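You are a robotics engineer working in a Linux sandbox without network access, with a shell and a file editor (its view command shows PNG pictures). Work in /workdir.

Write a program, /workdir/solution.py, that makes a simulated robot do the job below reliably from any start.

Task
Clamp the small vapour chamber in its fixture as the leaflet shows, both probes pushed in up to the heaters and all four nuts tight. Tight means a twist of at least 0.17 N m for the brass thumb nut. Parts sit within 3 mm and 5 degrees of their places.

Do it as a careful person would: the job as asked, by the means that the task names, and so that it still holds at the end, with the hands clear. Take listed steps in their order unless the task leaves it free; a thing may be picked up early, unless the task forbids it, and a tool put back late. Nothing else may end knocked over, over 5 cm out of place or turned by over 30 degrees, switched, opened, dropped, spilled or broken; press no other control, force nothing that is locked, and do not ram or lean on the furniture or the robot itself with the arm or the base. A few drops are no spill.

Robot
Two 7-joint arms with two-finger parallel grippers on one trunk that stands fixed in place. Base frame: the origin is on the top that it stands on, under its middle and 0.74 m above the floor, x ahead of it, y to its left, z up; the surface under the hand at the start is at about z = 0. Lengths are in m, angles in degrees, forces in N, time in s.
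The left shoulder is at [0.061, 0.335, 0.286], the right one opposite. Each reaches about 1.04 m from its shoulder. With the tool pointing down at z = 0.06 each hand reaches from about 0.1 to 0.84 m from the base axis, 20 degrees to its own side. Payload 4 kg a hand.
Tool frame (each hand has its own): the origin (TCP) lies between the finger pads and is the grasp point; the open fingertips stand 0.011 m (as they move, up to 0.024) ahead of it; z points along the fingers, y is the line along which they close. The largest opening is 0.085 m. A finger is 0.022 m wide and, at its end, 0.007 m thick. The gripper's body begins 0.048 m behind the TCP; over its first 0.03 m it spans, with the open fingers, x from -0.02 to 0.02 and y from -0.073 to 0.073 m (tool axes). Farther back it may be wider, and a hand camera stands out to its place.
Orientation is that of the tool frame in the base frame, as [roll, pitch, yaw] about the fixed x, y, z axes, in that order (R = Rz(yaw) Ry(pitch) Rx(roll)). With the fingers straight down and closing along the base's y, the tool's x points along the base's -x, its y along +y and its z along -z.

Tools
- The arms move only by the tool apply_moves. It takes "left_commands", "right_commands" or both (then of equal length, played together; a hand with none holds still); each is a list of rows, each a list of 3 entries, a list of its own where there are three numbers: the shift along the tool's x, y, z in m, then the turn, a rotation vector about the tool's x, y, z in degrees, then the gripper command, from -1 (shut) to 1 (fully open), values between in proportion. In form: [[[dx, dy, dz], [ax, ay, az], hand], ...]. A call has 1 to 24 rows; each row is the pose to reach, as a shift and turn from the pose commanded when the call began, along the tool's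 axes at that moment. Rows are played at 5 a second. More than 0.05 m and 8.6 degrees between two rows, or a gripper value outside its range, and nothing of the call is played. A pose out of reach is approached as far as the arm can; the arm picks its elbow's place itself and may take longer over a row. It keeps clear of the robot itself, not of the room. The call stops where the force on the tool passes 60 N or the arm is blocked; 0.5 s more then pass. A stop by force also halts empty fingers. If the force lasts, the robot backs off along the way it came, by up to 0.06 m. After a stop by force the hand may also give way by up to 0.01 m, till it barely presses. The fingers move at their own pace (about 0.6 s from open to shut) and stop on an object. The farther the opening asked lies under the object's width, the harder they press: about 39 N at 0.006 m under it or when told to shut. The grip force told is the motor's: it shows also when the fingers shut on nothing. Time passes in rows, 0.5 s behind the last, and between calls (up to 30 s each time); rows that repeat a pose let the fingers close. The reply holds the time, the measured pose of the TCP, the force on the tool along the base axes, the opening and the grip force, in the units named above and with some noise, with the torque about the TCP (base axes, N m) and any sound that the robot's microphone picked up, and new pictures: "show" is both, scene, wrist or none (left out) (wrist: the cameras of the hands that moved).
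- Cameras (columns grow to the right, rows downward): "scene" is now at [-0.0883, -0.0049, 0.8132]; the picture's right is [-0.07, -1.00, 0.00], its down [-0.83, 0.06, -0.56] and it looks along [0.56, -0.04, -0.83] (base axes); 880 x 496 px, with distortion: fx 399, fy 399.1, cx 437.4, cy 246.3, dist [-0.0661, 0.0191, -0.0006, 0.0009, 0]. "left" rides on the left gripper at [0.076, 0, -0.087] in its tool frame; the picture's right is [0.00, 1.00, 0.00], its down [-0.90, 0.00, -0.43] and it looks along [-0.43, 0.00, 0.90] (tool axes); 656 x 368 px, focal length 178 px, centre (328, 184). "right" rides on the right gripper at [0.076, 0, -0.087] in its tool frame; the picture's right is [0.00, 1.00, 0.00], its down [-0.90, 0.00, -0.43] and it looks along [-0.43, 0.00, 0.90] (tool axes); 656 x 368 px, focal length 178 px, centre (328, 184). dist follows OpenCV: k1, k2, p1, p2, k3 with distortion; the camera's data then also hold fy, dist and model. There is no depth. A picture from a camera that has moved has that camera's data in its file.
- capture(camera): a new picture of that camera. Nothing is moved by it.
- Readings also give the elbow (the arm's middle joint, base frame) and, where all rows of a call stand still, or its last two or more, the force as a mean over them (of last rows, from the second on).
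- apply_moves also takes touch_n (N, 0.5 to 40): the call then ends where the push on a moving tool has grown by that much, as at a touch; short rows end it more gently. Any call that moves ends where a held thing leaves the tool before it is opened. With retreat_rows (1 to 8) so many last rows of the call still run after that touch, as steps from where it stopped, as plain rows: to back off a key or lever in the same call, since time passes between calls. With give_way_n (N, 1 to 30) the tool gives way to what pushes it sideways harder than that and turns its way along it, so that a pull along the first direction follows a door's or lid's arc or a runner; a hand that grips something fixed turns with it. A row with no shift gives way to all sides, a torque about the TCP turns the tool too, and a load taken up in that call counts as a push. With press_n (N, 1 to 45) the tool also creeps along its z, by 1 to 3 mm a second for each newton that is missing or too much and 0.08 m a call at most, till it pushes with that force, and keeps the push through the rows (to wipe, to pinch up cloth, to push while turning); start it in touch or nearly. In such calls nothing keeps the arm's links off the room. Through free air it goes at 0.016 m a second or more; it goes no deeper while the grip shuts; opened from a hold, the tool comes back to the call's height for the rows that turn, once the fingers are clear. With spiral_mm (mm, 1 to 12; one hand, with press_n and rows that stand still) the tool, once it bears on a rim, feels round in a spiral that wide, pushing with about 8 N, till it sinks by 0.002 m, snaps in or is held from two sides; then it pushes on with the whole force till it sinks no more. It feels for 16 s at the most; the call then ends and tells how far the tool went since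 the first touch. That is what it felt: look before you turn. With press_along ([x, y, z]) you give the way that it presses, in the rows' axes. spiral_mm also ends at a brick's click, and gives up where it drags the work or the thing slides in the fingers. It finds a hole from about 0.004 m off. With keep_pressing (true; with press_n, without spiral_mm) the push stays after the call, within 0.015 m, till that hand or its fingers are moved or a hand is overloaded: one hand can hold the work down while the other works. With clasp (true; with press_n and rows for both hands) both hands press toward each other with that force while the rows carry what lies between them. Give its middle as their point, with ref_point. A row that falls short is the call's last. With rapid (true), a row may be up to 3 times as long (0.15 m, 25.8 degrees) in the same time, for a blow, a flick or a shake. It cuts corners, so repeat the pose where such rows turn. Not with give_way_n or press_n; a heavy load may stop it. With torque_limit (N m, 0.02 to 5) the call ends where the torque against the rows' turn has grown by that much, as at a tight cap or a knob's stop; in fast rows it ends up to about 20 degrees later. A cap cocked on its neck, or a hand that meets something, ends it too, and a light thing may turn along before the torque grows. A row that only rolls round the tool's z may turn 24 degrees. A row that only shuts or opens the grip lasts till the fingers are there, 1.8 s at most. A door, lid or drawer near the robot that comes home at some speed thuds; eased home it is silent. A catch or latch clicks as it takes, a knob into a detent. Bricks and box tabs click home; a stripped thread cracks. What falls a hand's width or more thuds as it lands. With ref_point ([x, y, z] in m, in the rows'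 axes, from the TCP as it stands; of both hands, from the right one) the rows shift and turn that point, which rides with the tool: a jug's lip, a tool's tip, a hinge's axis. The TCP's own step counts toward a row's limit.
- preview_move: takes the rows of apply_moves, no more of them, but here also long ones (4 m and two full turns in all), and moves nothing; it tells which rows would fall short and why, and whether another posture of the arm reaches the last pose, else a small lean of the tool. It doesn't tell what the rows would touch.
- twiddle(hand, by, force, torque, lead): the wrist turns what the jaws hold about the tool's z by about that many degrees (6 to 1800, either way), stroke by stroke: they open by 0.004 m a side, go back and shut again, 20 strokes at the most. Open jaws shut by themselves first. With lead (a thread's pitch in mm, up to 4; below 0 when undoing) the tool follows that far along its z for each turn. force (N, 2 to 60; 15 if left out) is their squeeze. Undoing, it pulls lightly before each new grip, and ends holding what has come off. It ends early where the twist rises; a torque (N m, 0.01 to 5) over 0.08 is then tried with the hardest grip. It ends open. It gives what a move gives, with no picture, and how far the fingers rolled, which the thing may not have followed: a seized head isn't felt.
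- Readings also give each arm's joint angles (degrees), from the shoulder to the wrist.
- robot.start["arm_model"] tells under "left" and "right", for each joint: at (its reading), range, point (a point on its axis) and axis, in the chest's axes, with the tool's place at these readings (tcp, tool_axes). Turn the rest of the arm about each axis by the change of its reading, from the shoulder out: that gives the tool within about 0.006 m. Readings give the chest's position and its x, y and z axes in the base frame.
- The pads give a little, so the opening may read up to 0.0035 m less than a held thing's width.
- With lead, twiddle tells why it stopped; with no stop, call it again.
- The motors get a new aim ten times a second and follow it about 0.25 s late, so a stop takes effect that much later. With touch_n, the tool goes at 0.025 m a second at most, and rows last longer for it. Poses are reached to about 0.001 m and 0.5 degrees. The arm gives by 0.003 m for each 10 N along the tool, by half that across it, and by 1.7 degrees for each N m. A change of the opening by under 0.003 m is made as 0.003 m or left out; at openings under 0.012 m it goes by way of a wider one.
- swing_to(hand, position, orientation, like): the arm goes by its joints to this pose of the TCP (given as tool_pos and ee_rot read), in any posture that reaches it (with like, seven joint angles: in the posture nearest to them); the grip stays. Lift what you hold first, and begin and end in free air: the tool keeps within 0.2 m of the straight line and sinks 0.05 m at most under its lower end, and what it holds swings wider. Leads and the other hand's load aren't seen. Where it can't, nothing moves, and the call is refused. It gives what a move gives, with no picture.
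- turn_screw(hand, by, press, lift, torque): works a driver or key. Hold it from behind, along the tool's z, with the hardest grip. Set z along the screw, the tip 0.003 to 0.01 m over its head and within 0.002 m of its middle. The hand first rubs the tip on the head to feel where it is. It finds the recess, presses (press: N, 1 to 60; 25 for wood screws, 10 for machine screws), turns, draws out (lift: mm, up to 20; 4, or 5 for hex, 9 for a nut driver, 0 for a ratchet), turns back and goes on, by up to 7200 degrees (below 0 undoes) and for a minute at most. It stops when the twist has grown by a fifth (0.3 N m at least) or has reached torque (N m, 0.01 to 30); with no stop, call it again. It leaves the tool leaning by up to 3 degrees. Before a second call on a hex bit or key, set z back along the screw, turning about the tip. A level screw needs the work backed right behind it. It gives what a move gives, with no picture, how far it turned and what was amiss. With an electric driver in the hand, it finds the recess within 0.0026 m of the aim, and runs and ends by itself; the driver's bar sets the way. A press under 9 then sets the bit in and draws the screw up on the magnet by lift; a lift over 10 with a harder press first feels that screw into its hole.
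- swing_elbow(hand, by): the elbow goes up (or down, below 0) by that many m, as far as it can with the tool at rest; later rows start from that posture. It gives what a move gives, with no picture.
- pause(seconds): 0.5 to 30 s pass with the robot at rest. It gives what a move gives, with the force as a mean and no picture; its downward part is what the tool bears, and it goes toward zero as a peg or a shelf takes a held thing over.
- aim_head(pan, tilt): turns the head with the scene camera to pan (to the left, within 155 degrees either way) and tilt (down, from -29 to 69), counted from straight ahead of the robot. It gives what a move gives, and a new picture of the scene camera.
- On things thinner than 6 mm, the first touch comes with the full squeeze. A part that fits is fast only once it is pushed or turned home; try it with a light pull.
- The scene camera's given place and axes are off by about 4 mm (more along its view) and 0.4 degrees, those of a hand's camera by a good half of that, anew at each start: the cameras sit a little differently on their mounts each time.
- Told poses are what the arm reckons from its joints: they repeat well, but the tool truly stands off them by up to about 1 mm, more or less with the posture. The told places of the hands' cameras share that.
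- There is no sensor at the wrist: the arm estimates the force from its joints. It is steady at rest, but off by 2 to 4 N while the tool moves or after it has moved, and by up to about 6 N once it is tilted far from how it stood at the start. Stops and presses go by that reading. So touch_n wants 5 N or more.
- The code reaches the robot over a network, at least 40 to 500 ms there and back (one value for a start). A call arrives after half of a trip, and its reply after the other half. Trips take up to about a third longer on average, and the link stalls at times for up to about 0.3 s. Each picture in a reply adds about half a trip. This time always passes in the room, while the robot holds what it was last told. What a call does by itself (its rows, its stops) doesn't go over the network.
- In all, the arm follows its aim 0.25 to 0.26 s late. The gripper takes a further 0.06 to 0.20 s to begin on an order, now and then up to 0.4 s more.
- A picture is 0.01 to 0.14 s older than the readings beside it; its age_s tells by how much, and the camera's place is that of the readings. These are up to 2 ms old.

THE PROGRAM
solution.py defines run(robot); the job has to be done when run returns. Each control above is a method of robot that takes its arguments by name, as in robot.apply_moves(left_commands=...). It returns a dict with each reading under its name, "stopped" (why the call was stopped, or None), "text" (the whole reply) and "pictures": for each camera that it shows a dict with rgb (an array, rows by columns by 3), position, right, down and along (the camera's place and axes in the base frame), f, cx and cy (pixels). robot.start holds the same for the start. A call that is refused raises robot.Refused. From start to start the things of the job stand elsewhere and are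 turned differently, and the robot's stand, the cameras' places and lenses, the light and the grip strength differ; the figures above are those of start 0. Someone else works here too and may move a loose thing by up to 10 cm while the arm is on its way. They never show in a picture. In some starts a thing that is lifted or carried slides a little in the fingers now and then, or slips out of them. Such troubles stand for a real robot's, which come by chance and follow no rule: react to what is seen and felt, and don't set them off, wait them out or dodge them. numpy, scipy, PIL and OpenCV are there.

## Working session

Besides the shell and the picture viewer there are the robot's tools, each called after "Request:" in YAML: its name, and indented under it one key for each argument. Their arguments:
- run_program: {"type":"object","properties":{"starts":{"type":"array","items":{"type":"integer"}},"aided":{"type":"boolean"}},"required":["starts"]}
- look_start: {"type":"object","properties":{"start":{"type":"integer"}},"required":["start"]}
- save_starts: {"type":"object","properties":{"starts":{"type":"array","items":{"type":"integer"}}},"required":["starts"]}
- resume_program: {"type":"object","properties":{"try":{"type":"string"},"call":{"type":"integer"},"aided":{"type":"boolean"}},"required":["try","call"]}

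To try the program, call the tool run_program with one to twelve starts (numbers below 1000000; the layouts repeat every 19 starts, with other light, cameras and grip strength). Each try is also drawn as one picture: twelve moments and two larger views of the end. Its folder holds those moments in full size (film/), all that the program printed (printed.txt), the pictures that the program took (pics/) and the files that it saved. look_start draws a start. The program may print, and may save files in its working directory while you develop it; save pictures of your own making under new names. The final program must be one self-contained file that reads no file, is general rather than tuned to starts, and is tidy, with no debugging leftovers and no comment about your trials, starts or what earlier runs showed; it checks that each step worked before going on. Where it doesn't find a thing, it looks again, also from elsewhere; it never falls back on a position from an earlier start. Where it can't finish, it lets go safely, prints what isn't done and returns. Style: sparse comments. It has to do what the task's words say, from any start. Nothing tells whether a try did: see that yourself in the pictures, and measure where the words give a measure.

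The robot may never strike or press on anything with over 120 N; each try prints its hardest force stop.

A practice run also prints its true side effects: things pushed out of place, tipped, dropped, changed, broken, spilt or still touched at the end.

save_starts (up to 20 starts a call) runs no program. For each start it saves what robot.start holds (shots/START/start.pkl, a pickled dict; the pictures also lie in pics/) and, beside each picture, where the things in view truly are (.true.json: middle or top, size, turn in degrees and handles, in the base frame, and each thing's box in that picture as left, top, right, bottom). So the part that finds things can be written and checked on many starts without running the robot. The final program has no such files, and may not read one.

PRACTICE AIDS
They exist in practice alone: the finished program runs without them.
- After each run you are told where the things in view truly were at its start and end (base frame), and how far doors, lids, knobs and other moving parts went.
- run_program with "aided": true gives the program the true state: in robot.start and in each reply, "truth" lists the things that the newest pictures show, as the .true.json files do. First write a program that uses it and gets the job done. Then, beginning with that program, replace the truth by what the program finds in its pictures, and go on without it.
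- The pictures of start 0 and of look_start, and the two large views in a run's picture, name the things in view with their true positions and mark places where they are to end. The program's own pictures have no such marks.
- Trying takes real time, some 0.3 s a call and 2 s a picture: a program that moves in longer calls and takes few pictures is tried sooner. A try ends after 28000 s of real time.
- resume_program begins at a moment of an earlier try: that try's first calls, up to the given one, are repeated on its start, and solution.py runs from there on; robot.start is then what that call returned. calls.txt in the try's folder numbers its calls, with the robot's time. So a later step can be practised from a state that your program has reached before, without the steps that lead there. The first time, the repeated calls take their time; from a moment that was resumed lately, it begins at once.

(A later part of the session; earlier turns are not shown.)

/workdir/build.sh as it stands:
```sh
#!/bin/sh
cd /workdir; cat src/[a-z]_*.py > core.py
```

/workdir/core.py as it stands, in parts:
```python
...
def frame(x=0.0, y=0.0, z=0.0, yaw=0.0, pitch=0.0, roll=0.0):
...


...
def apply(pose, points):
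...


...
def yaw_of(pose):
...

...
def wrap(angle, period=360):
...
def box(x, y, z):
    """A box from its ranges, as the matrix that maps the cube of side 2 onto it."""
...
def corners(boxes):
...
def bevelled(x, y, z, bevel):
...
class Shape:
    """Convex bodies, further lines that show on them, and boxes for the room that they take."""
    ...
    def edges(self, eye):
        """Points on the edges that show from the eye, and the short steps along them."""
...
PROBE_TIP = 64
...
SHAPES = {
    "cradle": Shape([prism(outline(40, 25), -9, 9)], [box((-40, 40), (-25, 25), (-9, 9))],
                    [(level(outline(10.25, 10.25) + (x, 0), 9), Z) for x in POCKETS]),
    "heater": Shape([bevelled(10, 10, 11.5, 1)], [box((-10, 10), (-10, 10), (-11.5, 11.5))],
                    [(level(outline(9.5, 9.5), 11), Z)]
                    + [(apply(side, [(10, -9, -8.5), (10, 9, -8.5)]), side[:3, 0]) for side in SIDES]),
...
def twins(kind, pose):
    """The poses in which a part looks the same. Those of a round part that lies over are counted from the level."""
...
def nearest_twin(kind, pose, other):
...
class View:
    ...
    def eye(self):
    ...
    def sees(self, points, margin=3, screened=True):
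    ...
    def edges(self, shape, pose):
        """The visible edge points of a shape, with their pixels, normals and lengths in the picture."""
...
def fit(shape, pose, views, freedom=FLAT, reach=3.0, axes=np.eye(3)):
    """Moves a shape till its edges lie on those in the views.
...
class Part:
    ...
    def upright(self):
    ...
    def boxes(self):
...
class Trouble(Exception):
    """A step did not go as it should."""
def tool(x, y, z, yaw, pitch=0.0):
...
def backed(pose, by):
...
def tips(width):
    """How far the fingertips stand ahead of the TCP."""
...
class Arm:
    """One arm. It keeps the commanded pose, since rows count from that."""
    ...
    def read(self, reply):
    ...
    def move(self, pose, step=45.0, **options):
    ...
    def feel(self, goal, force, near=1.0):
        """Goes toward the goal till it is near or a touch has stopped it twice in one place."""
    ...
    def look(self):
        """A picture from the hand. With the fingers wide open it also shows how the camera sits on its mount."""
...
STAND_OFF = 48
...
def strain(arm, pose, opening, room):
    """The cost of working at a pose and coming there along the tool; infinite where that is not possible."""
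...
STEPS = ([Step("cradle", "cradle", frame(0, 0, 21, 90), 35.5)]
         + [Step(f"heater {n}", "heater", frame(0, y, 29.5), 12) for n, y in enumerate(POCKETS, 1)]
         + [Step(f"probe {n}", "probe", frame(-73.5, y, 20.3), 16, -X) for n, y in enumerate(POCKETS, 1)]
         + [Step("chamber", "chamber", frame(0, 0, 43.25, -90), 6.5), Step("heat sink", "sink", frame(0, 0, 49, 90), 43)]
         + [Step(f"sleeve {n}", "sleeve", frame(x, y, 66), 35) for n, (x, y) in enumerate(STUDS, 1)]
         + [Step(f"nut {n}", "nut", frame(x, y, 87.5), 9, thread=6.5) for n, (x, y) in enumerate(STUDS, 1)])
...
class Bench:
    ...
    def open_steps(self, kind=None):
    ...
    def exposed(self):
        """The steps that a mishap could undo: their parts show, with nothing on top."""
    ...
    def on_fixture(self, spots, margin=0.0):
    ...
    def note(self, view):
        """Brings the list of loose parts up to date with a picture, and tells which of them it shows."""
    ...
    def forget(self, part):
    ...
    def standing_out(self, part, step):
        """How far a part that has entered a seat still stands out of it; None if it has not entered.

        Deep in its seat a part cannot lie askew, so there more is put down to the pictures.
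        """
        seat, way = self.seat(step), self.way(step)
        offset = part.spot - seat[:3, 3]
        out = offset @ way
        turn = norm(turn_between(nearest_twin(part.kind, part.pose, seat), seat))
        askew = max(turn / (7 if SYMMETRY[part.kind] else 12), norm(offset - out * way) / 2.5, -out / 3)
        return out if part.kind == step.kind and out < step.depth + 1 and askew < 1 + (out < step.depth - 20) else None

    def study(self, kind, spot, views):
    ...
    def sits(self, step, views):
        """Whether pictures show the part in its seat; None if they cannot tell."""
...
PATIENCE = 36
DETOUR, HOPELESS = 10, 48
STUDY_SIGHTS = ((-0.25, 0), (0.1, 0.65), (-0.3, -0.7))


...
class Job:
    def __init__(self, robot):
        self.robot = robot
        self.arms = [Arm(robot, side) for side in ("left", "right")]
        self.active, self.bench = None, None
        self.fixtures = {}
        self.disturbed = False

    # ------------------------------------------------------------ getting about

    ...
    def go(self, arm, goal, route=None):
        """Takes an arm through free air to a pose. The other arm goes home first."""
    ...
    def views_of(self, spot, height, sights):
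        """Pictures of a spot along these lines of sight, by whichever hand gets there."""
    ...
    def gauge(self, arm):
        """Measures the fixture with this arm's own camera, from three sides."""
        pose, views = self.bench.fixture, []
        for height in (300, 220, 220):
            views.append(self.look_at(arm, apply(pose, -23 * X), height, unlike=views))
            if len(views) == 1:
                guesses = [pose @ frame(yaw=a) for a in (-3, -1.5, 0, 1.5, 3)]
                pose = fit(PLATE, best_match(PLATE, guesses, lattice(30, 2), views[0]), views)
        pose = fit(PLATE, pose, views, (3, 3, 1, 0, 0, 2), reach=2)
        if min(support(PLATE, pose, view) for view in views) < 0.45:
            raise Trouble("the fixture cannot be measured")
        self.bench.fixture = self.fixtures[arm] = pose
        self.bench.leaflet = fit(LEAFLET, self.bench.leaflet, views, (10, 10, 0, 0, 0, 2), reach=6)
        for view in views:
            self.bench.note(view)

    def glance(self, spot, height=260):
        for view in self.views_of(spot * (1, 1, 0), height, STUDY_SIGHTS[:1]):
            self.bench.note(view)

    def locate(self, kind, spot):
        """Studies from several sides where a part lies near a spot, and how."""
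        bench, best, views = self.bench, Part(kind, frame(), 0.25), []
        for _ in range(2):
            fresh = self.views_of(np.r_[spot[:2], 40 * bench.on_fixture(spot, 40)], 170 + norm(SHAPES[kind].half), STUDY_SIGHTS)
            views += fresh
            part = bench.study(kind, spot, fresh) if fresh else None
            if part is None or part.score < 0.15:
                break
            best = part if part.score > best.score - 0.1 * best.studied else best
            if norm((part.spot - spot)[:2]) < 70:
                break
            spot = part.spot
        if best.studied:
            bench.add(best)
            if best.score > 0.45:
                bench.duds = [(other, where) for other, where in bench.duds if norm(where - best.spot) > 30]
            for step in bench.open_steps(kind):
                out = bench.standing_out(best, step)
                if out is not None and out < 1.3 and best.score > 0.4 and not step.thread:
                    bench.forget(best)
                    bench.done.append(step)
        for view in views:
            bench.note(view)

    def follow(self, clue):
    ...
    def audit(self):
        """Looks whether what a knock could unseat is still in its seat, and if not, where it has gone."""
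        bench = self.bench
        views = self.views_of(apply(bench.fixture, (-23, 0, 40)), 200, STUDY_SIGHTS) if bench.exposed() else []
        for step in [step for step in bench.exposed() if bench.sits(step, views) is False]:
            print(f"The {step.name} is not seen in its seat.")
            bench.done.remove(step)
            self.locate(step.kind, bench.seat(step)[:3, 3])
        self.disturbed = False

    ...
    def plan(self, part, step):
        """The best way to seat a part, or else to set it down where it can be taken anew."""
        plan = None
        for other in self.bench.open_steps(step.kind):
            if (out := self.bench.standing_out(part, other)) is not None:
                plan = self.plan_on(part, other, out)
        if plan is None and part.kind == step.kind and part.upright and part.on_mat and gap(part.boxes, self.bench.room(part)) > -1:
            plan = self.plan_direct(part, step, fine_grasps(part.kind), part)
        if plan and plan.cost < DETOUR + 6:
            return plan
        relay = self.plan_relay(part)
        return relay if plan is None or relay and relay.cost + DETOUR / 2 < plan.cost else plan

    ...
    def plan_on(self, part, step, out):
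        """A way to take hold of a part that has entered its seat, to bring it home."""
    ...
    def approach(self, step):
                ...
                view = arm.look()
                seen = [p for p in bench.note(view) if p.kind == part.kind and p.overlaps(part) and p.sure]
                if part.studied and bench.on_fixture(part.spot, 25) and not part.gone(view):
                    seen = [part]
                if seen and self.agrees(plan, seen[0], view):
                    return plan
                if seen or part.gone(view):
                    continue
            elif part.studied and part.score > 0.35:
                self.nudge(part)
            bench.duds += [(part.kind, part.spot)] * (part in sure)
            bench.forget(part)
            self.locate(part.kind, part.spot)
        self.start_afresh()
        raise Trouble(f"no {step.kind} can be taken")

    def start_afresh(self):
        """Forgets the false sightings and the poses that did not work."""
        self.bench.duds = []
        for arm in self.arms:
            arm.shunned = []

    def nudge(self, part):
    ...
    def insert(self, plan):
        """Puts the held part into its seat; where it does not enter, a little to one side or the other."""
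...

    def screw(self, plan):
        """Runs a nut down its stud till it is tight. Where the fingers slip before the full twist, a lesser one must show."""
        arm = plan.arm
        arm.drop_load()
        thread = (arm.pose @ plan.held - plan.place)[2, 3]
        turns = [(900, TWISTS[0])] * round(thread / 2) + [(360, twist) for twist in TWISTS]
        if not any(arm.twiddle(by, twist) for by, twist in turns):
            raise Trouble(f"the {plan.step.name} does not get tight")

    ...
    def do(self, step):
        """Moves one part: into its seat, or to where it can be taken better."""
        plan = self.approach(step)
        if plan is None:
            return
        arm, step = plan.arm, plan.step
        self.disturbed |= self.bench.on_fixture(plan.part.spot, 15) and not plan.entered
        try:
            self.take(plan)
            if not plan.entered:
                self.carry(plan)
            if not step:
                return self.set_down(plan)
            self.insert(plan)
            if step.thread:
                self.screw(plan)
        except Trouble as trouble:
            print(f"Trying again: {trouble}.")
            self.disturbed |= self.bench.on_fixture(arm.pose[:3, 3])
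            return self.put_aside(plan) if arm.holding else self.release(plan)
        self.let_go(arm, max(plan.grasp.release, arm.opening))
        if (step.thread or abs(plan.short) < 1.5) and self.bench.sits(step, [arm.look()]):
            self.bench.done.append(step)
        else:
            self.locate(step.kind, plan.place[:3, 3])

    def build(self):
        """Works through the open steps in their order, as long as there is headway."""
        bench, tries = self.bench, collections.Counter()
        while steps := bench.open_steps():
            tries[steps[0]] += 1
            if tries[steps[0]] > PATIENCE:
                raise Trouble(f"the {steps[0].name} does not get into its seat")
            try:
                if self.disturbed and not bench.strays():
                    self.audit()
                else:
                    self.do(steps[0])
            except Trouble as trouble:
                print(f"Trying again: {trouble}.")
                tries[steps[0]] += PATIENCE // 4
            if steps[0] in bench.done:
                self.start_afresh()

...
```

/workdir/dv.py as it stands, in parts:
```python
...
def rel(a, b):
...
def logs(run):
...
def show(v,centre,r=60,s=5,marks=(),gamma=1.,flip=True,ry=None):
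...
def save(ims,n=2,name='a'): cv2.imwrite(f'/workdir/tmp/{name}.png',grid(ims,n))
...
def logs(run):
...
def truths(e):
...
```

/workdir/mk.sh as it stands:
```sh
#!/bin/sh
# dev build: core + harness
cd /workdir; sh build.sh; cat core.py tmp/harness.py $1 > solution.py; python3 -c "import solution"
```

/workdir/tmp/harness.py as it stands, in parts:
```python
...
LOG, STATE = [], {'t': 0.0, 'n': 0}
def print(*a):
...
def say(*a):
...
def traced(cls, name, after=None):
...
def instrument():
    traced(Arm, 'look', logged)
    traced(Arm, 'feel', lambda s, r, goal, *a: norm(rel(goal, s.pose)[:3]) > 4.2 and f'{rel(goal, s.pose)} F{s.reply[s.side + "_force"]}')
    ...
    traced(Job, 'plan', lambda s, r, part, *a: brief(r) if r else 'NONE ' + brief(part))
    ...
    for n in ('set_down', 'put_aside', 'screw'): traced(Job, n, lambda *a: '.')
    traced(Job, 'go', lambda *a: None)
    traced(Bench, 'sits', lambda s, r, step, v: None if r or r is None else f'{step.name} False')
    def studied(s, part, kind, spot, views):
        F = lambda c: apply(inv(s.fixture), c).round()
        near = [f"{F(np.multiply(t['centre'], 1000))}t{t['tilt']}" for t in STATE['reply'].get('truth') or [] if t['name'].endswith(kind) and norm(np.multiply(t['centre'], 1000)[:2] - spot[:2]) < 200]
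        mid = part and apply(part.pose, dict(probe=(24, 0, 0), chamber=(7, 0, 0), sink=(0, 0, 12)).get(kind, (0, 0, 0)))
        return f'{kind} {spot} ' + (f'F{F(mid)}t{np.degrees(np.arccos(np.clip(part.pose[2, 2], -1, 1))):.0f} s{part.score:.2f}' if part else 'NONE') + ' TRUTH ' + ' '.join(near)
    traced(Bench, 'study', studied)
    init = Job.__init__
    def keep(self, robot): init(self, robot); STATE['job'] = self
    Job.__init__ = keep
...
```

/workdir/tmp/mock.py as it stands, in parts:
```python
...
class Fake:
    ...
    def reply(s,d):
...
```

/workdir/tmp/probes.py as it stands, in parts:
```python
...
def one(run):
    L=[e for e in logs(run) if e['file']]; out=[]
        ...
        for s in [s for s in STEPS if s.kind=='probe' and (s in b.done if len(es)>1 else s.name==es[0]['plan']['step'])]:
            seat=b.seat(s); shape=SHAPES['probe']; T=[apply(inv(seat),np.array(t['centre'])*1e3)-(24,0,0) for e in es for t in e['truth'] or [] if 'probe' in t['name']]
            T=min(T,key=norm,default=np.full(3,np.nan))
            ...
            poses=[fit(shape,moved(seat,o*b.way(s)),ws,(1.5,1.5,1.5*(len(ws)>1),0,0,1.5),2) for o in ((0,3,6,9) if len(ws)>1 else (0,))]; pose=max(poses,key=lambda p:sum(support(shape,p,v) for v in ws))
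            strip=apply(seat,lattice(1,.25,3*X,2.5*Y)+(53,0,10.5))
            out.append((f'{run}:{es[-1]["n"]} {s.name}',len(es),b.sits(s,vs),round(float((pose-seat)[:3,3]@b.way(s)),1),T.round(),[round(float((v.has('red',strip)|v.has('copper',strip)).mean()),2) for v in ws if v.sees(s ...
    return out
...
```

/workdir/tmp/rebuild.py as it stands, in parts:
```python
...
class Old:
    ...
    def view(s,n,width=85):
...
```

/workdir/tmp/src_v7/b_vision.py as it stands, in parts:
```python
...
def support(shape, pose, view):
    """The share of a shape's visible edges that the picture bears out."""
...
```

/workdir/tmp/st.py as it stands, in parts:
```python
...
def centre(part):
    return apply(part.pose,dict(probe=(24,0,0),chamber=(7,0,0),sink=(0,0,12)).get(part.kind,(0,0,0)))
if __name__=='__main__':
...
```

```bash
cd /workdir; cat > tmp/e1.py <<'EOF'
import sys; sys.path.insert(0,'/workdir/tmp'); from sub import sub
sub('A','''SIDES = [frame''','''NEEDLE = [(np.array([(22, y, 0), (PROBE_TIP - 1, y, 0)]), Z) for y in (1.2, -1.2)]
SIDES = [frame''')
sub('A','''                   [(np.array([(22, y, 0), (PROBE_TIP - 1, y, 0)]), Z) for y in (1.2, -1.2)],
                   [box((-16, 16), (-6, 6), (-6, 6))]),''','''                   NEEDLE, [box((-16, 16), (-6, 6), (-6, 6))]),''')
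sub('A','''NEEDED = {''','''NEEDLE_ALONE = Shape([], [], [(ends * (0.5, 1, 1) + 11 * X, up) for ends, up in NEEDLE], SHAPES["probe"].screens)
NEEDED = {''')
sub('V','''    """Tells like parts and stances apart by their bores, pockets, base, label and tube."""
''','''    """Tells like parts and stances apart by their bores, pockets, base, label, tube and needle."""
    if kind == "probe":
        ahead, behind = (support(NEEDLE_ALONE, pose @ frame(yaw=end), view) for end in (0, 180))
        return 1 - max(0.0, behind - ahead)
''')
EOF
python3 tmp/e1.py; grep -n "def marks" -A24 src/b_vision.py; sh build.sh; OMP_NUM_THREADS=1 python3 tmp/t2.py | tail -10; cat tmp/st2.py
```

```text
301:def marks(kind, pose, view):
302-    """Tells like parts and stances apart by their bores, pockets, base, label, tube and needle."""
303-    if kind == "probe":
304-        ahead, behind = (support(NEEDLE_ALONE, pose @ frame(yaw=end), view) for end in (0, 180))
305-        return 1 - max(0.0, behind - ahead)
306-    if kind == "chamber":
307-        label = min(1.0, 2 * view.has("pale", apply(pose, lattice(1, 0.5, 9 * X, 2.5 * Y) + (0, -16, 2))).mean())
308-        tube = apply(pose, [(x, 12, 0) for x in range(44, 54, 2)])
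309-        return 0.4 + 0.4 * (label if pose[2, 2] > 0 else 0.3) + 0.2 * (1 - view.has("mat", tube).mean())
310-    mark = base_mark(pose, view) if kind == "heater" and pose[2, 2] > -0.7 else 1.0
311-    if kind == "sink" or tilt_of(pose) > 30:
312-        return mark
313-    top = SHAPES[kind].half[2] * Z
314-    if kind == "cradle":
315-        hole = np.mean([hollow(apply(pose, x * X) + top, 17, view) for x in POCKETS])
316-        return 0.7 + 0.3 * hole if pose[2, 2] > 0 else 1 - 0.5 * hole
317-    hole = hollow(pose[:3, 3] + top, 5.5, view)
318-    return mark * (1 - 0.5 * hole if SYMMETRY[kind] else 0.6 + 0.4 * hole)
319-
320-
321-def shown(kind, pose, view):
322-    return view.sees(apply(pose, SHAPES[kind].body), 0).mean()
323-
324-
325-def likeness(kind, pose, view):
0.74 [ -1.44   0.3    0.19  -1.   178.29   0.16] None
0.69 [-1.6   0.34 -2.35  0.1  -1.7   0.16] 1.595672817009766
0.69 [-1.42  0.36  0.19  0.1  -1.7   0.07] 1.4226801961974633
0.69 [-1.45  0.31 -0.3   0.    0.    0.16] 1.4540352201491353
0.64 [ 0.64  0.32 -2.03  0.05 -1.46  0.14] -0.6421885023191738
0.63 [  -1.46    0.2    -2.59    0.54  124.19 -128.63] None
0.63 [ -1.47   0.37  -2.54  -0.75 178.7    2.73] None
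0.59 [-4.31  0.3  -2.31  0.1  -1.73  0.22] 4.309918229165693
0.58 [-1.47  0.21 -2.66 -0.77  0.96  0.27] None

"""study on all logged cases where a true stray is within 170 of the spot (or N=no truth sample); parallel"""
import sys; sys.path.insert(0,"/workdir"); sys.path.insert(0,"/workdir/tmp")
from st import *
from multiprocessing import Pool
def one(a):
    run,n,es,kind,spot=a
    b=bench_of(es[-1]); vs=[view(e) for e in es]; t0=time.process_time(); p=b.study(kind,spot,vs)
    T=[x for x in truth_of(es,kind,b) if norm((np.array(x[1]['centre'])*1e3-spot)[:2])<175]; T.sort(key=lambda x:norm(np.array(x[1]['centre'])*1e3-(p.spot if p else spot)))
    msg=f'{run[:3]}_{run.split("start")[1]}:{n} {kind} '+(f's{p.score:.2f} F{apply(inv(b.fixture),centre(p)).round()} t{true_tilt(p.pose):.0f}' if p else 'NONE')
    bad=p is not None and p.score>.25
    if T:
        t=T[0][1]; c=np.array(t['centre'])*1e3; msg+=f" | F{apply(inv(b.fixture),c).round()} t{t['tilt']}"; bad=True
        if p:
            dt=abs(true_tilt(p.pose)-t['tilt']); dt=min(dt,abs(180-true_tilt(p.pose)-t['tilt'])) if kind=='sleeve' else dt*(kind!='probe')
            bad=norm(centre(p)-c)>(10 if kind=='sink' else 3.5) or dt>12 or p.score<.27
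    return bad,msg+' BAD'*bool(bad)+f' {time.process_time()-t0:.0f}s'
if __name__=='__main__':
    jobs=[]; verbose='-v' in sys.argv
    for a in [a for a in sys.argv[1:] if a[0]!='-']:
        run,_,ns=a.partition(':'); seen=collections.Counter()
        for n,es,kind,spot in cases(run):
            if ns and str(n) not in ns.split(','): continue
            b=bench_of(es[-1])
            if not b.on_bench(spot): continue
            T=[x for x in truth_of(es,kind,b) if norm((np.array(x[1]['centre'])*1e3-spot)[:2])<170]
            key=(kind,tuple(np.round(T[0][1]['centre'],2)) if T else None); seen[key]+=1
            if seen[key]<=4 or ns: jobs.append((run,n,es,kind,spot))
    with Pool(2) as pool: R=pool.map(one,jobs,1)
    for bad,msg in R:
        if bad or verbose: print(msg)
    print(sum(b for b,_ in R),'bad of',len(R))
```

```bash
cd /workdir; cat > tmp/t3.py <<'EOF'
exec(open('/workdir/tmp/t2.py').read().split('seen=[]')[0])
seat=b.seat(STEPS[4])@frame(-1.4,0.3)
for v in vs:
    print([ (round(support(NEEDLE_ALONE,seat@frame(yaw=e),v),2), v.edges(NEEDLE_ALONE,seat@frame(yaw=e))[3].sum().round()) for e in (0,180)])
ims=[show(v,seat[:3,3],60,4,[v.edges(SHAPES['probe'],seat@frame(yaw=e))[0] for e in (0,180)]) for v in vs]; save(ims,3)
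EOF
OMP_NUM_THREADS=1 python3 tmp/t3.py | tail -3
```

```text
[(0.81, np.float64(40.0)), (0.0, np.float64(30.0))]
[(0.34, np.float64(57.0)), (0.03, np.float64(41.0))]
[(0.36, np.float64(36.0)), (0.0, np.float64(28.0))]
```

View /workdir/tmp/a.png

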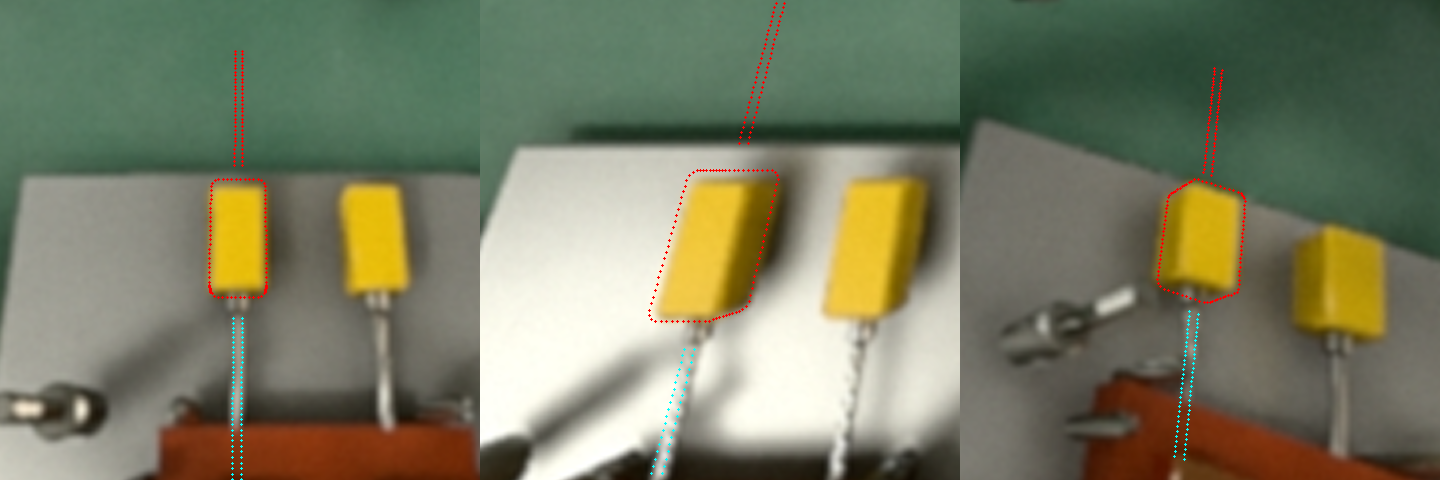

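```bash
cd /workdir; cat > tmp/t4.py <<'EOF'
import sys; sys.path.insert(0,"/workdir"); sys.path.insert(0,"/workdir/tmp")
from st import *
rows=[]
for run in ['029_start110','029_start103','029_start104','019_start3','019_start4','019_start9','019_start8']:
    for e in logs(run):
        if not e['file']: continue
        T=[(P,t) for n,P,t in truths(e) if n=='probe' and t['tilt']==0 and norm(P[:3,3]-e['pose'][:3,3])<215]
        if not T: continue
        v=view(e)
        for P,t in T:
            if v.sees(apply(P,SHAPES['probe'].body)).mean()<1: continue
            r=[]
            for a,c,bv in ((16,8,1.5),(15.5,8,1.5),(15,8,1.5),(14.5,8,1.5),(15,8,1),(15,8,2),(15,7.7,1.5),(15,8,0.5)):
                s=Shape([bevelled(a,c,c,bv)],[]); q=fit(s,P@frame(a-16),[v],(2,2,0,0,0,2),2); r+=[support(s,q,v)]
                if a==15 and c==8 and bv==1.5: off=rel(P,q)[:2]
            rows.append(np.r_[r,off])
rows=np.array(rows); print(len(rows),rows.mean(0),rows.std(0))
EOF
OMP_NUM_THREADS=1 python3 tmp/t4.py
```

```text
233 [ 0.71  0.75  0.81  0.81  0.74  0.81  0.78  0.67 -0.94  0.11] [0.06 0.07 0.08 0.08 0.1  0.08 0.08 0.1  0.62 0.68]
```

```bash
cd /workdir; cat > tmp/e2.py <<'EOF'
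import sys; sys.path.insert(0,'/workdir/tmp'); from sub import sub
# handle is 30 long
sub('A','PROBE_TIP = 64','PROBE_TIP = 65')
sub('A','NEEDLE = [(np.array([(22, y, 0), (PROBE_TIP - 1, y, 0)]), Z) for y in (1.2, -1.2)]\n','')
sub('A','''Shape([bevelled(16, 8, 8, 1.5)], [box((-16, 16), (-8, 8), (-8, 8)), box((16, PROBE_TIP), (-2, 2), (-2, 2))],
                   NEEDLE, [box((-16, 16), (-6, 6), (-6, 6))]),''','''Shape([bevelled(15, 8, 8, 1.7)], [box((-15, 15), (-8, 8), (-8, 8)), box((15, PROBE_TIP), (-2, 2), (-2, 2))],
                   [(np.array([(23, y, 0), (PROBE_TIP - 1, y, 0)]), Z) for y in (1.2, -1.2)],
                   [box((-15, 15), (-6, 6), (-6, 6))]),''')
sub('A','''NEEDLE_ALONE = Shape([], [], [(ends * (0.5, 1, 1) + 11 * X, up) for ends, up in NEEDLE], SHAPES["probe"].screens)
''','')
sub('V','''    """Tells like parts and stances apart by their bores, pockets, base, label, tube and needle."""
    if kind == "probe":
        ahead, behind = (support(NEEDLE_ALONE, pose @ frame(yaw=end), view) for end in (0, 180))
        return 1 - max(0.0, behind - ahead)
''','''    """Tells like parts and stances apart by their bores, pockets, base, label and tube."""
''')
sub('A','''def rest_height(''','''def righted(kind, pose):
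    """The twin pose that is most nearly upright."""
    return max(twins(kind, pose), key=lambda twin: twin[2, 2])


def rest_height(''')
sub('V','nearest_twin(self.kind, self.pose, np.eye(4))[2, 2] > 0.999','righted(self.kind, self.pose)[2, 2] > 0.999')
sub('W','nearest_twin(kind, pose, np.eye(4)), resting','righted(kind, pose), resting')
sub('B','frame(-73.5, y, 20.3)','frame(-74, y, 20.3)')
sub('B','(53, 0, 10.5)','(53.5, 0, 10.5)')
EOF
python3 tmp/e2.py; grep -n "np.eye(4))" src/*.py | grep -i twin; sed -i 's/y=-24)/y=-25)/' dv.py; sed -i 's/probe=(24,0,0)/probe=(25,0,0)/' tmp/st.py; sed -i 's/probe=(24, 0, 0)/probe=(25, 0, 0)/' tmp/harness.py; sed -i 's/(24,0,0)/(25,0,0)/; s/(53,0,10.5)/(53.5,0,10.5)/' tmp/probes.py; sh build.sh; OMP_NUM_THREADS=1 python3 tmp/t2.py | tail -10
```

```text
0.7 [-1.75  0.28 -2.09 -0.09 -1.46  0.13] 1.750130068711895
0.7 [-0.08  0.28 -2.   -0.08 -1.13  0.17] 0.08245798828664123
0.69 [-0.08  0.26  0.09 -0.09 -1.46  0.27] 0.08489887611386197
0.67 [-0.14  0.26 -0.3   0.    0.   -0.16] 0.13810188709709623
0.62 [-3.57  0.29 -2.18 -0.12 -1.69  0.22] 3.566087746377724
0.59 [-0.08  0.16 -2.12 -3.21 -2.15  0.49] 0.0825791469649758
0.59 [-0.11  0.17 -2.22 -0.82 -2.35  0.51] 0.11464966131289783
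0.59 [-0.23  0.41 -2.12  3.53  1.69  0.06] 0.23320778339749212
0.56 [ -0.13   0.26   0.09  -0.06 178.54  -0.14] None
```

```bash
cd /workdir; cat > tmp/e3.py <<'EOF'
import sys; sys.path.insert(0,'/workdir/tmp'); from sub import sub
sub('B','''        return out if part.kind == step.kind and out < step.depth + 1 and askew < 1 + (out < step.depth - 20) else None
''','''        deep = out < step.depth - 20 or self.pins_cradle(part)
        return out if part.kind == step.kind and out < step.depth + 1 and askew < 1 + deep else None

    def pins_cradle(self, part):
        """Whether a part is a probe with its needle inside the cradle, which would come along if it were lifted."""
        x, y, z = apply(inv(self.fixture) @ part.pose, PROBE_TIP * X)
        return part.kind == "probe" and STEPS[0] in self.done and abs(x) < 21 and abs(y) < 30 and 13 < z < 27
''')
sub('J','''        self.disturbed = False

    # ------------------------------------------------------------ getting about''','''        self.disturbed, self.jammed = False, None

    # ------------------------------------------------------------ getting about''')
sub('J','''            for step in bench.open_steps(kind):
                out = bench.standing_out(best, step)
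                if out is not None and out < 1.3 and best.score > 0.4 and not step.thread:
                    bench.forget(best)
                    bench.done.append(step)
        for view in views:
            bench.note(view)
''','''        for view in views:
            bench.note(view)
        for step in bench.open_steps(kind) if best.score > 0.4 and kind != "nut" else ():
            out = bench.standing_out(best, step)
            if out is not None and out < 1.3 and step is not self.jammed and (kind == "probe" or self.press(step)):
                bench.forget(best)
                bench.done.append(step)
''')
sub('J','''        views = self.views_of(apply(bench.fixture, (-23, 0, 40)), 200, STUDY_SIGHTS) if bench.exposed() else []
        for step in [step for step in bench.exposed() if bench.sits(step, views) is False]:
            print(f"The {step.name} is not seen in its seat.")
''','''        views = self.views_of(apply(bench.fixture, (-23, 0, 40)), 200, STUDY_SIGHTS) if bench.exposed() else []
        amiss = [step for step in bench.exposed()
                 if bench.sits(step, views) is False or step.kind in ("heater", "chamber") and not self.press(step)]
        for step in amiss:
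            print(f"The {step.name} is not found in its seat.")
''')
sub('J','''            if (out := self.bench.standing_out(part, other)) is not None:
                plan = self.plan_on(part, other, out)
''','''            if other is not self.jammed and (out := self.bench.standing_out(part, other)) is not None:
                plan = self.plan_on(part, other, out)
''')
sub('J','''        if plan and plan.cost < DETOUR + 6:
            return plan''','''        if plan and plan.cost < DETOUR + 6 or self.bench.pins_cradle(part):
            return plan''')
sub('J','''            elif part.studied and part.score > 0.35:
''','''            elif part.studied and part.score > 0.35 and not bench.pins_cradle(part):
''')
sub('J','''        self.bench.duds = []
        for arm in self.arms:
            arm.shunned = []
''','''        self.bench.duds, self.jammed = [], None
        for arm in self.arms:
            arm.shunned = []
''')
sub('J','''    def screw(self, plan):''','''    def press(self, step):
        """Presses on a part in its seat with the fingertips, and tells whether it is down, as far as that can be felt."""
        bench, rise = self.bench, SHAPES[step.kind].boxes[:, 2] @ (0, 0, 1, 1)
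        room = {arm: [b for b in self.room(arm) if norm(b[:3, 3] - bench.seat(step)[:3, 3]) > 0] for arm in self.arms}
        ways = [(self.fixtures[arm] @ step.seat @ backed(tool(0, 0, rise.max(), yaw), tips(FEELERS)), arm)
                for arm in self.arms for yaw in range(0, 360, 45)]
        costs = [strain(arm, backed(pose, 5), FEELERS, self.room(arm)) + 3 * (arm is not self.active)
                 + abs(wrap(yaw_of(pose) - yaw_of(arm.aim))) / 90 for pose, arm in ways]
        if min(costs) == np.inf:
            return True
        pose, arm = ways[np.argmin(costs)]
        arm.opening = FEELERS
        self.go(arm, backed(pose, STAND_OFF))
        arm.move(backed(pose, 12), 10)
        arm.feel(backed(pose, -5), 7)
        high = (arm.pose - pose)[2, 3]
        arm.move(backed(pose, STAND_OFF), 12)
        self.jammed = step if high > 1.5 else self.jammed
        return high < 1.5

    def screw(self, plan):''')
sub('J','''        bench, rise = self.bench, SHAPES[step.kind].boxes[:, 2] @ (0, 0, 1, 1)
        room = {arm: [b for b in self.room(arm) if norm(b[:3, 3] - bench.seat(step)[:3, 3]) > 0] for arm in self.arms}
        ways = [(self.fixtures[arm] @ step.seat @ backed(tool(0, 0, rise.max(), yaw), tips(FEELERS)), arm)
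                for arm in self.arms for yaw in range(0, 360, 45)]
''','''        top = corners(SHAPES[step.kind].boxes)[..., 2].max() + tips(FEELERS)
        ways = [(self.fixtures[arm] @ step.seat @ tool(0, 0, top, yaw), arm) for arm in self.arms for yaw in range(0, 360, 45)]
''')
sub('J','''DETOUR, HOPELESS = 10, 48
''','''DETOUR, HOPELESS = 10, 48
FEELERS = 9
''')
sub('J','''        if (step.thread or abs(plan.short) < 1.5) and self.bench.sits(step, [arm.look()]):
            self.bench.done.append(step)
        else:
            self.locate(step.kind, plan.place[:3, 3])
''','''        if self.bench.sits(step, [arm.look()]) and self.is_home(plan):
            self.bench.done.append(step)
        else:
            self.locate(step.kind, plan.place[:3, 3])

    def is_home(self, plan):
        """Whether a part was felt to go all the way in. After a second grip that says less, and the fingertips are asked."""
        if plan.step.kind == "probe":
            return -2.9 < plan.short < (3 if plan.entered else 1.5)
        return bool(plan.step.thread) or abs(plan.short) < 1.5 and not plan.entered or self.press(plan.step)
''')
sub('J','''        self.disturbed |= self.bench.on_fixture(plan.part.spot, 15) and not plan.entered
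''','''        if self.bench.on_fixture(plan.part.spot, 15) and not plan.entered:
            self.disturbed, self.jammed = True, None
''')
sub('J','''        self.audit()
        self.build()

''','''        self.audit()
        self.build()
        self.bench.done = [step for step in STEPS if not step.thread or self.press(step)]
        if self.bench.open_steps():
            raise Trouble("the stack stands too high")

''')
EOF
python3 tmp/e3.py; sh build.sh; grep -n "def press" -B2 -A22 core.py; cat tmp/mock.py | head -60
```

```text
1964-        raise Trouble(f"the {step.name} does not go in")
1965-
1966:    def press(self, step):
1967-        """Presses on a part in its seat with the fingertips, and tells whether it is down, as far as that can be felt."""
1968-        top = corners(SHAPES[step.kind].boxes)[..., 2].max() + tips(FEELERS)
1969-        ways = [(self.fixtures[arm] @ step.seat @ tool(0, 0, top, yaw), arm) for arm in self.arms for yaw in range(0, 360, 45)]
1970-        costs = [strain(arm, backed(pose, 5), FEELERS, self.room(arm)) + 3 * (arm is not self.active)
1971-                 + abs(wrap(yaw_of(pose) - yaw_of(arm.aim))) / 90 for pose, arm in ways]
1972-        if min(costs) == np.inf:
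1973-            return True
1974-        pose, arm = ways[np.argmin(costs)]
1975-        arm.opening = FEELERS
1976-        self.go(arm, backed(pose, STAND_OFF))
1977-        arm.move(backed(pose, 12), 10)
1978-        arm.feel(backed(pose, -5), 7)
1979-        high = (arm.pose - pose)[2, 3]
1980-        arm.move(backed(pose, STAND_OFF), 12)
1981-        self.jammed = step if high > 1.5 else self.jammed
1982-        return high < 1.5
1983-
1984-    def screw(self, plan):
1985-        """Runs a nut down its stud till it is tight. Where the fingers slip before the full twist, a lesser one must show."""
1986-        arm = plan.arm
1987-        arm.drop_load()
1988-        thread = (arm.pose @ plan.held - plan.place)[2, 3]
import sys; sys.path.insert(0,'/workdir')
from dv import *
import core, time
def layout(n):
    f=f'/workdir/tmp/lay{n}.pkl'
    if os.path.exists(f): return pickle.load(open(f,'rb'))
    best=None; parts={}
    for k in (n,n+19,n+38):
        s=pickle.load(open(f'/workdir/shots/{k}/start.pkl','rb')); v=View(s['pictures']['scene'])
        poses,sure=find_fixture(v); L=[find_leaflet(v,p) for p in poses]; i=int(L[1][1]>L[0][1])
        if best is None or sure>best[0]: best=(sure,poses[i],L[i][0])
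        for g in glob.glob(f'/workdir/shots/{k}/pics/*.true.json'):
            t=json.load(open(g)); t=t if isinstance(t,list) else t.get('things',t)
            for kind,P,_ in truths(dict(truth=t)):
                if kind in NEEDED: parts[(kind,tuple(np.round(P[:2,3]/25)))]=(kind,P)
    out=[]
    for kind,P in parts.values():
        if all(distance(P,Q)>15 for _,Q in out): out.append((kind,at_height(P,SHAPES[kind].half[2]) if kind!='chamber' else P))
    r=(best[1],best[2],out); pickle.dump(r,open(f,'wb')); return r
class Fake:
    class Refused(Exception): pass
    def __init__(s,n):
        s.start=pickle.load(open(f'/workdir/shots/{n}/start.pkl','rb')); s.state=dict(s.start); s.t=0; s.n=n; s.job=None; s.path=[]
        s.P={d:Arm(s,d).pose for d in ('left','right')}
    def reply(s,d):
        P=s.P[d]; arm=s.job.arms[d=='right']
        s.state.update({d+'_tool_pos':P[:3,3]/1e3,d+'_ee_rot':Rotation.from_matrix(P[:3,:3]).as_euler('xyz',degrees=True),'stopped':None,'text':'rose to the torque',
          d+'_joint angles':[0,20,0,90,0,60,arm.sign*(180-arm.roll(P))]}); return dict(s.state)
    def apply_moves(s,**k):
        d='left' if 'left_commands' in k else 'right'; P0=s.P[d]; last=P0
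        for sh,tu,g in k[d+'_commands']:
            P=P0@moved(np.eye(4),np.multiply(sh,1e3),tu); assert norm((P-last)[:3,3])<50.01 and norm(turn_between(P,last))<8.6,(norm((P-last)[:3,3]),norm(turn_between(P,last)))
            last=P; s.t+=.2; s.path.append((d,P,s.job.arms[d=='right'].holding))
        s.P[d]=last; s.t+=.7; w=(g+1)*42.5; s.state[d+'_gripper_width']=(w if w>1 and not (hasattr(s,'plan') and abs(w-s.plan.grasp.width+14)<.01) else s.plan.grasp.width)/1e3; return s.reply(d)
    def preview_move(s,**k): return {}
    def twiddle(s,hand,**k): s.state[hand+'_gripper_width']=.033; return s.reply(hand)
    def swing_to(s,hand,position,orientation,like): print('SWING'); s.P[hand]=frame(*np.multiply(position,1e3),*orientation[::-1]); return s.reply(hand)
class Dummy:
    def sees(s,p): return np.ones(len(p),bool)
    def has(s,c,p): return np.ones(len(p),bool)
def look(arm): d=Dummy(); d.tool=arm.pose; return d
Arm.look=look; Bench.note=lambda s,v:list(s.loose); Bench.sits=lambda *a:True; Job.check_hold=lambda *a:None; core.fit=lambda shape,pose,*a,**k:pose; Part.gone=lambda *a:False
def loc(s,kind,spot):
    print('LOCATE',kind,spot.round()); pl=getattr(s.robot,'plan',None)
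    if pl and pl.part.kind==kind and not pl.step and norm(pl.place[:3,3]-spot)<1: s.bench.add(Part(kind,pl.place,.9,studied=True))
    else: s.bench.add(Part(kind,[P for k,P in layout(s.robot.n)[2] if k==kind][0],.9,studied=True))
Job.locate=loc
def push(s,plan,aside=(0,0,0)): plan.arm.move(plan.place@inv(plan.held)); return True
Job.push=push; Job.audit=lambda s:setattr(s,'disturbed',False)
take=Job.take
def t2(s,plan):
    s.robot.plan=plan
    if not plan.step or plan.cost>22 or VERBOSE: print('  ',plan.part.kind,plan.part.spot[:2].round(),plan.arm.side,'cost %.1f'%plan.cost,'tilt',slant(plan.pick@plan.grasp.offset).round(),slant(plan.place@plan.grasp.offset).round(),'w',plan.grasp.width,'to',plan.step.name if plan.step else plan.place[:3,3].round(),'rows',len(plan.route))
    take(s,plan)
Job.take=t2; VERBOSE=0
def make(n):
    F,Lf,parts=layout(n); r=Fake(n); j=Job(r); r.job=j
    for arm in j.arms: arm.move(at_height(arm.aim,SAFE_HEIGHT))
    for arm in j.arms: j.go(arm,arm.home)
    j.park(); j.bench=Bench(F,Lf,[(0,0)]+[a.shoulder[:2] for a in j.arms]); j.bench.bare[:]=True; j.bench.loose=[Part(k,P) for k,P in parts]
```

```bash
cd /workdir; cat > tmp/e4.py <<'EOF'
import sys; sys.path.insert(0,'/workdir/tmp'); from sub import sub
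sub('J','''        self.jammed = step if high > 1.5 else self.jammed
        return high < 1.5
''','''        if high > 1.5:
            self.jammed = step
        return -3.5 < high <= 1.5
''')
s=open('tmp/harness.py').read()
s=s.replace('''    traced(Job, 'go', lambda *a: None)
''','''    traced(Job, 'go', lambda *a: None)
    feel = Arm.feel
    def felt(self, goal, *a):
        feel(self, goal, *a); STATE['felt'] = (self.side[0], round((self.pose - goal)[2, 3] - 5, 1), self.reply[self.side + '_force'])
    Arm.feel = felt
    press = Job.press
    def pressed(self, step):
        STATE['felt'] = None; r = press(self, step); say('press', step.name, r, STATE['felt'], sys._getframe(1).f_code.co_name); return r
    Job.press = pressed
''')
open('tmp/harness.py','w').write(s)
EOF
python3 tmp/e4.py; cat > tmp/pressall.py <<'EOF'

_home = Job.is_home
def is_home_stats(self, plan):
    r = _home(self, plan)
    if plan.step.kind not in ('probe', 'nut') and not plan.entered:
        j = self.jammed; self.press(plan.step); self.jammed = j
    return r
Job.is_home = is_home_stats
EOF
sed -n 60,90p tmp/mock.py; sh build.sh
```

```text
    j.park(); j.bench=Bench(F,Lf,[(0,0)]+[a.shoulder[:2] for a in j.arms]); j.bench.bare[:]=True; j.bench.loose=[Part(k,P) for k,P in parts]
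    return j
if __name__=='__main__':
  for n in map(int,sys.argv[1:]):
    t=time.process_time(); j=make(n); print('layout',n,len(j.bench.loose))
    try:
        for arm in j.arms:
            vs=[]
            for h in (300,220,220): vs.append(j.look_at(arm,apply(j.bench.fixture,-23*X),h,unlike=vs))
        j.build(); print('   audit views',len(j.views_of(apply(j.bench.fixture, (-23, 0, 40)), 200, STUDY_SIGHTS))); j.park()
    except Trouble as e: print('FAILED',e)
    print('   robot',round(j.robot.t),'cpu',round(time.process_time()-t)); pickle.dump((j.robot.path,j.bench.fixture,j.bench.leaflet),open(f'/workdir/tmp/path{n}.pkl','wb'))
```

```bash
cd /workdir; python3 - <<'EOF'
s=open('tmp/mock.py').read()
s=s.replace("take=Job.take\n","""def home(s,plan):
    t=s.robot.t
    if plan.step.kind!='probe' and (s.press(plan.step) or s.robot.t-t>25): print('   PRESS',plan.step.name,round(s.robot.t-t))
    return True
Job.is_home=home
take=Job.take
""")
s=s.replace("j.bench.bare[:]=True;","j.bench.bare[:]=True; j.fixtures={a:F for a in j.arms};")
open('tmp/mock.py','w').write(s)
EOF
export OMP_NUM_THREADS=1; (python3 tmp/mock.py 0 1 2 3 4 5 6 7 8 9 > tmp/m1.txt 2>&1 &  python3 tmp/mock.py 10 11 12 13 14 15 16 17 18 > tmp/m2.txt 2>&1; wait); cat tmp/m1.txt tmp/m2.txt | grep -v "audit views 3" | tr '\n' ';' | cut -c1-3500
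```

```text
layout 0 15;   heater [925. -48.] left cost 19.2 tilt 45.0 45.0 w 20 to [725. 107.  12.] rows 13;   robot 536 cpu 24;layout 1 15;   chamber [751. -18.] right cost 14.4 tilt 15.0 15.0 w 80 to [682.  16.   2.] rows 6;   sink [ 866. -177.] right cost 15.4 tilt 15.0 15.0 w 50 to [321.  34.   4.] rows 36;   robot 551 cpu 27;layout 2 15;   robot 520 cpu 22;layout 3 15;   nut [ 227. -426.] right cost 10.8 tilt 15.0 15.0 w 25 to [ 304. -412.    8.] rows 6;   robot 552 cpu 26;layout 4 15;LOCATE chamber [383. 222.  14.];   chamber [383. 222.] left cost 6.3 tilt 0.0 0.0 w 50 to [292. 186.   2.] rows 11;LOCATE chamber [292. 186.   2.];   robot 523 cpu 23;layout 5 15;   nut [ 152. -297.] left cost 14.7 tilt 15.0 15.0 w 25 to [ 206. -240.    8.] rows 6;   robot 567 cpu 27;layout 6 15;   robot 502 cpu 23;layout 7 15;   robot 553 cpu 22;layout 8 15;   robot 540 cpu 24;layout 9 15;   cradle [900.  90.] left cost 14.6 tilt 30.0 30.0 w 80 to [577. 106.   9.] rows 20;   sink [ 833. -114.] right cost 11.8 tilt 30.0 30.0 w 80 to [695.  42.   4.] rows 15;   robot 552 cpu 27;layout 10 15;LOCATE chamber [353. 191.  11.];   chamber [353. 191.] left cost 8.0 tilt 0.0 0.0 w 50 to [288. 130.   2.] rows 7;LOCATE chamber [288. 130.   2.];   robot 520 cpu 24;layout 11 15;LOCATE chamber [359. 225.  12.];   chamber [359. 225.] left cost 10.3 tilt 0.0 0.0 w 80 to [288. 190.   2.] rows 18;LOCATE chamber [288. 190.   2.];   robot 525 cpu 25;layout 12 15;   robot 505 cpu 22;layout 13 15;LOCATE chamber [258.  49.  10.];   chamber [258.  49.] right cost 5.9 tilt 0.0 0.0 w 80 to [314. -12.   2.] rows 11;LOCATE chamber [314. -12.   2.];   nut [799.   3.] left cost 12.6 tilt 15.0 15.0 w 25 to [673.  30.   8.] rows 8;   nut [822. 286.] left cost 12.3 tilt 8.0 8.0 w 25 to [608. 178.   8.] rows 22;   nut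 [ 857. -125.] right cost 16.2 tilt 30.0 30.0 w 25 to [644.  -1.   8.] rows 14;   robot 611 cpu 37;layout 14 15;   robot 492 cpu 23;layout 15 15;   cradle [ 55. 181.] right cost 11.0 tilt 15.0 15.0 w 50 to [202. -16.   9.] rows 17;LOCATE chamber [407. 194.  10.];   chamber [407. 194.] left cost 10.0 tilt 0.0 0.0 w 50 to [292. 194.   2.] rows 18;LOCATE chamber [292. 194.   2.];   nut [ 115. -150.] left cost 11.8 tilt 8.0 8.0 w 25 to [202. -76.   8.] rows 7;   robot 569 cpu 32;layout 16 15;   robot 523 cpu 24;layout 17 15;   robot 504 cpu 23;layout 18 15;LOCATE chamber [396. 147.  15.];   chamber [396. 147.] left cost 9.7 tilt 0.0 0.0 w 50 to [288.  94.   2.] rows 10;LOCATE chamber [288.  94.   2.];   nut [ 171. -398.] left cost 16.6 tilt 15.0 15.0 w 25 to [ 288. -236.    8.] rows 11;   robot 558 cpu 30;
```

```bash
cd /workdir; cp -r src tmp/src_v8; sh mk.sh tmp/pressall.py
```

```text
(no output)
```

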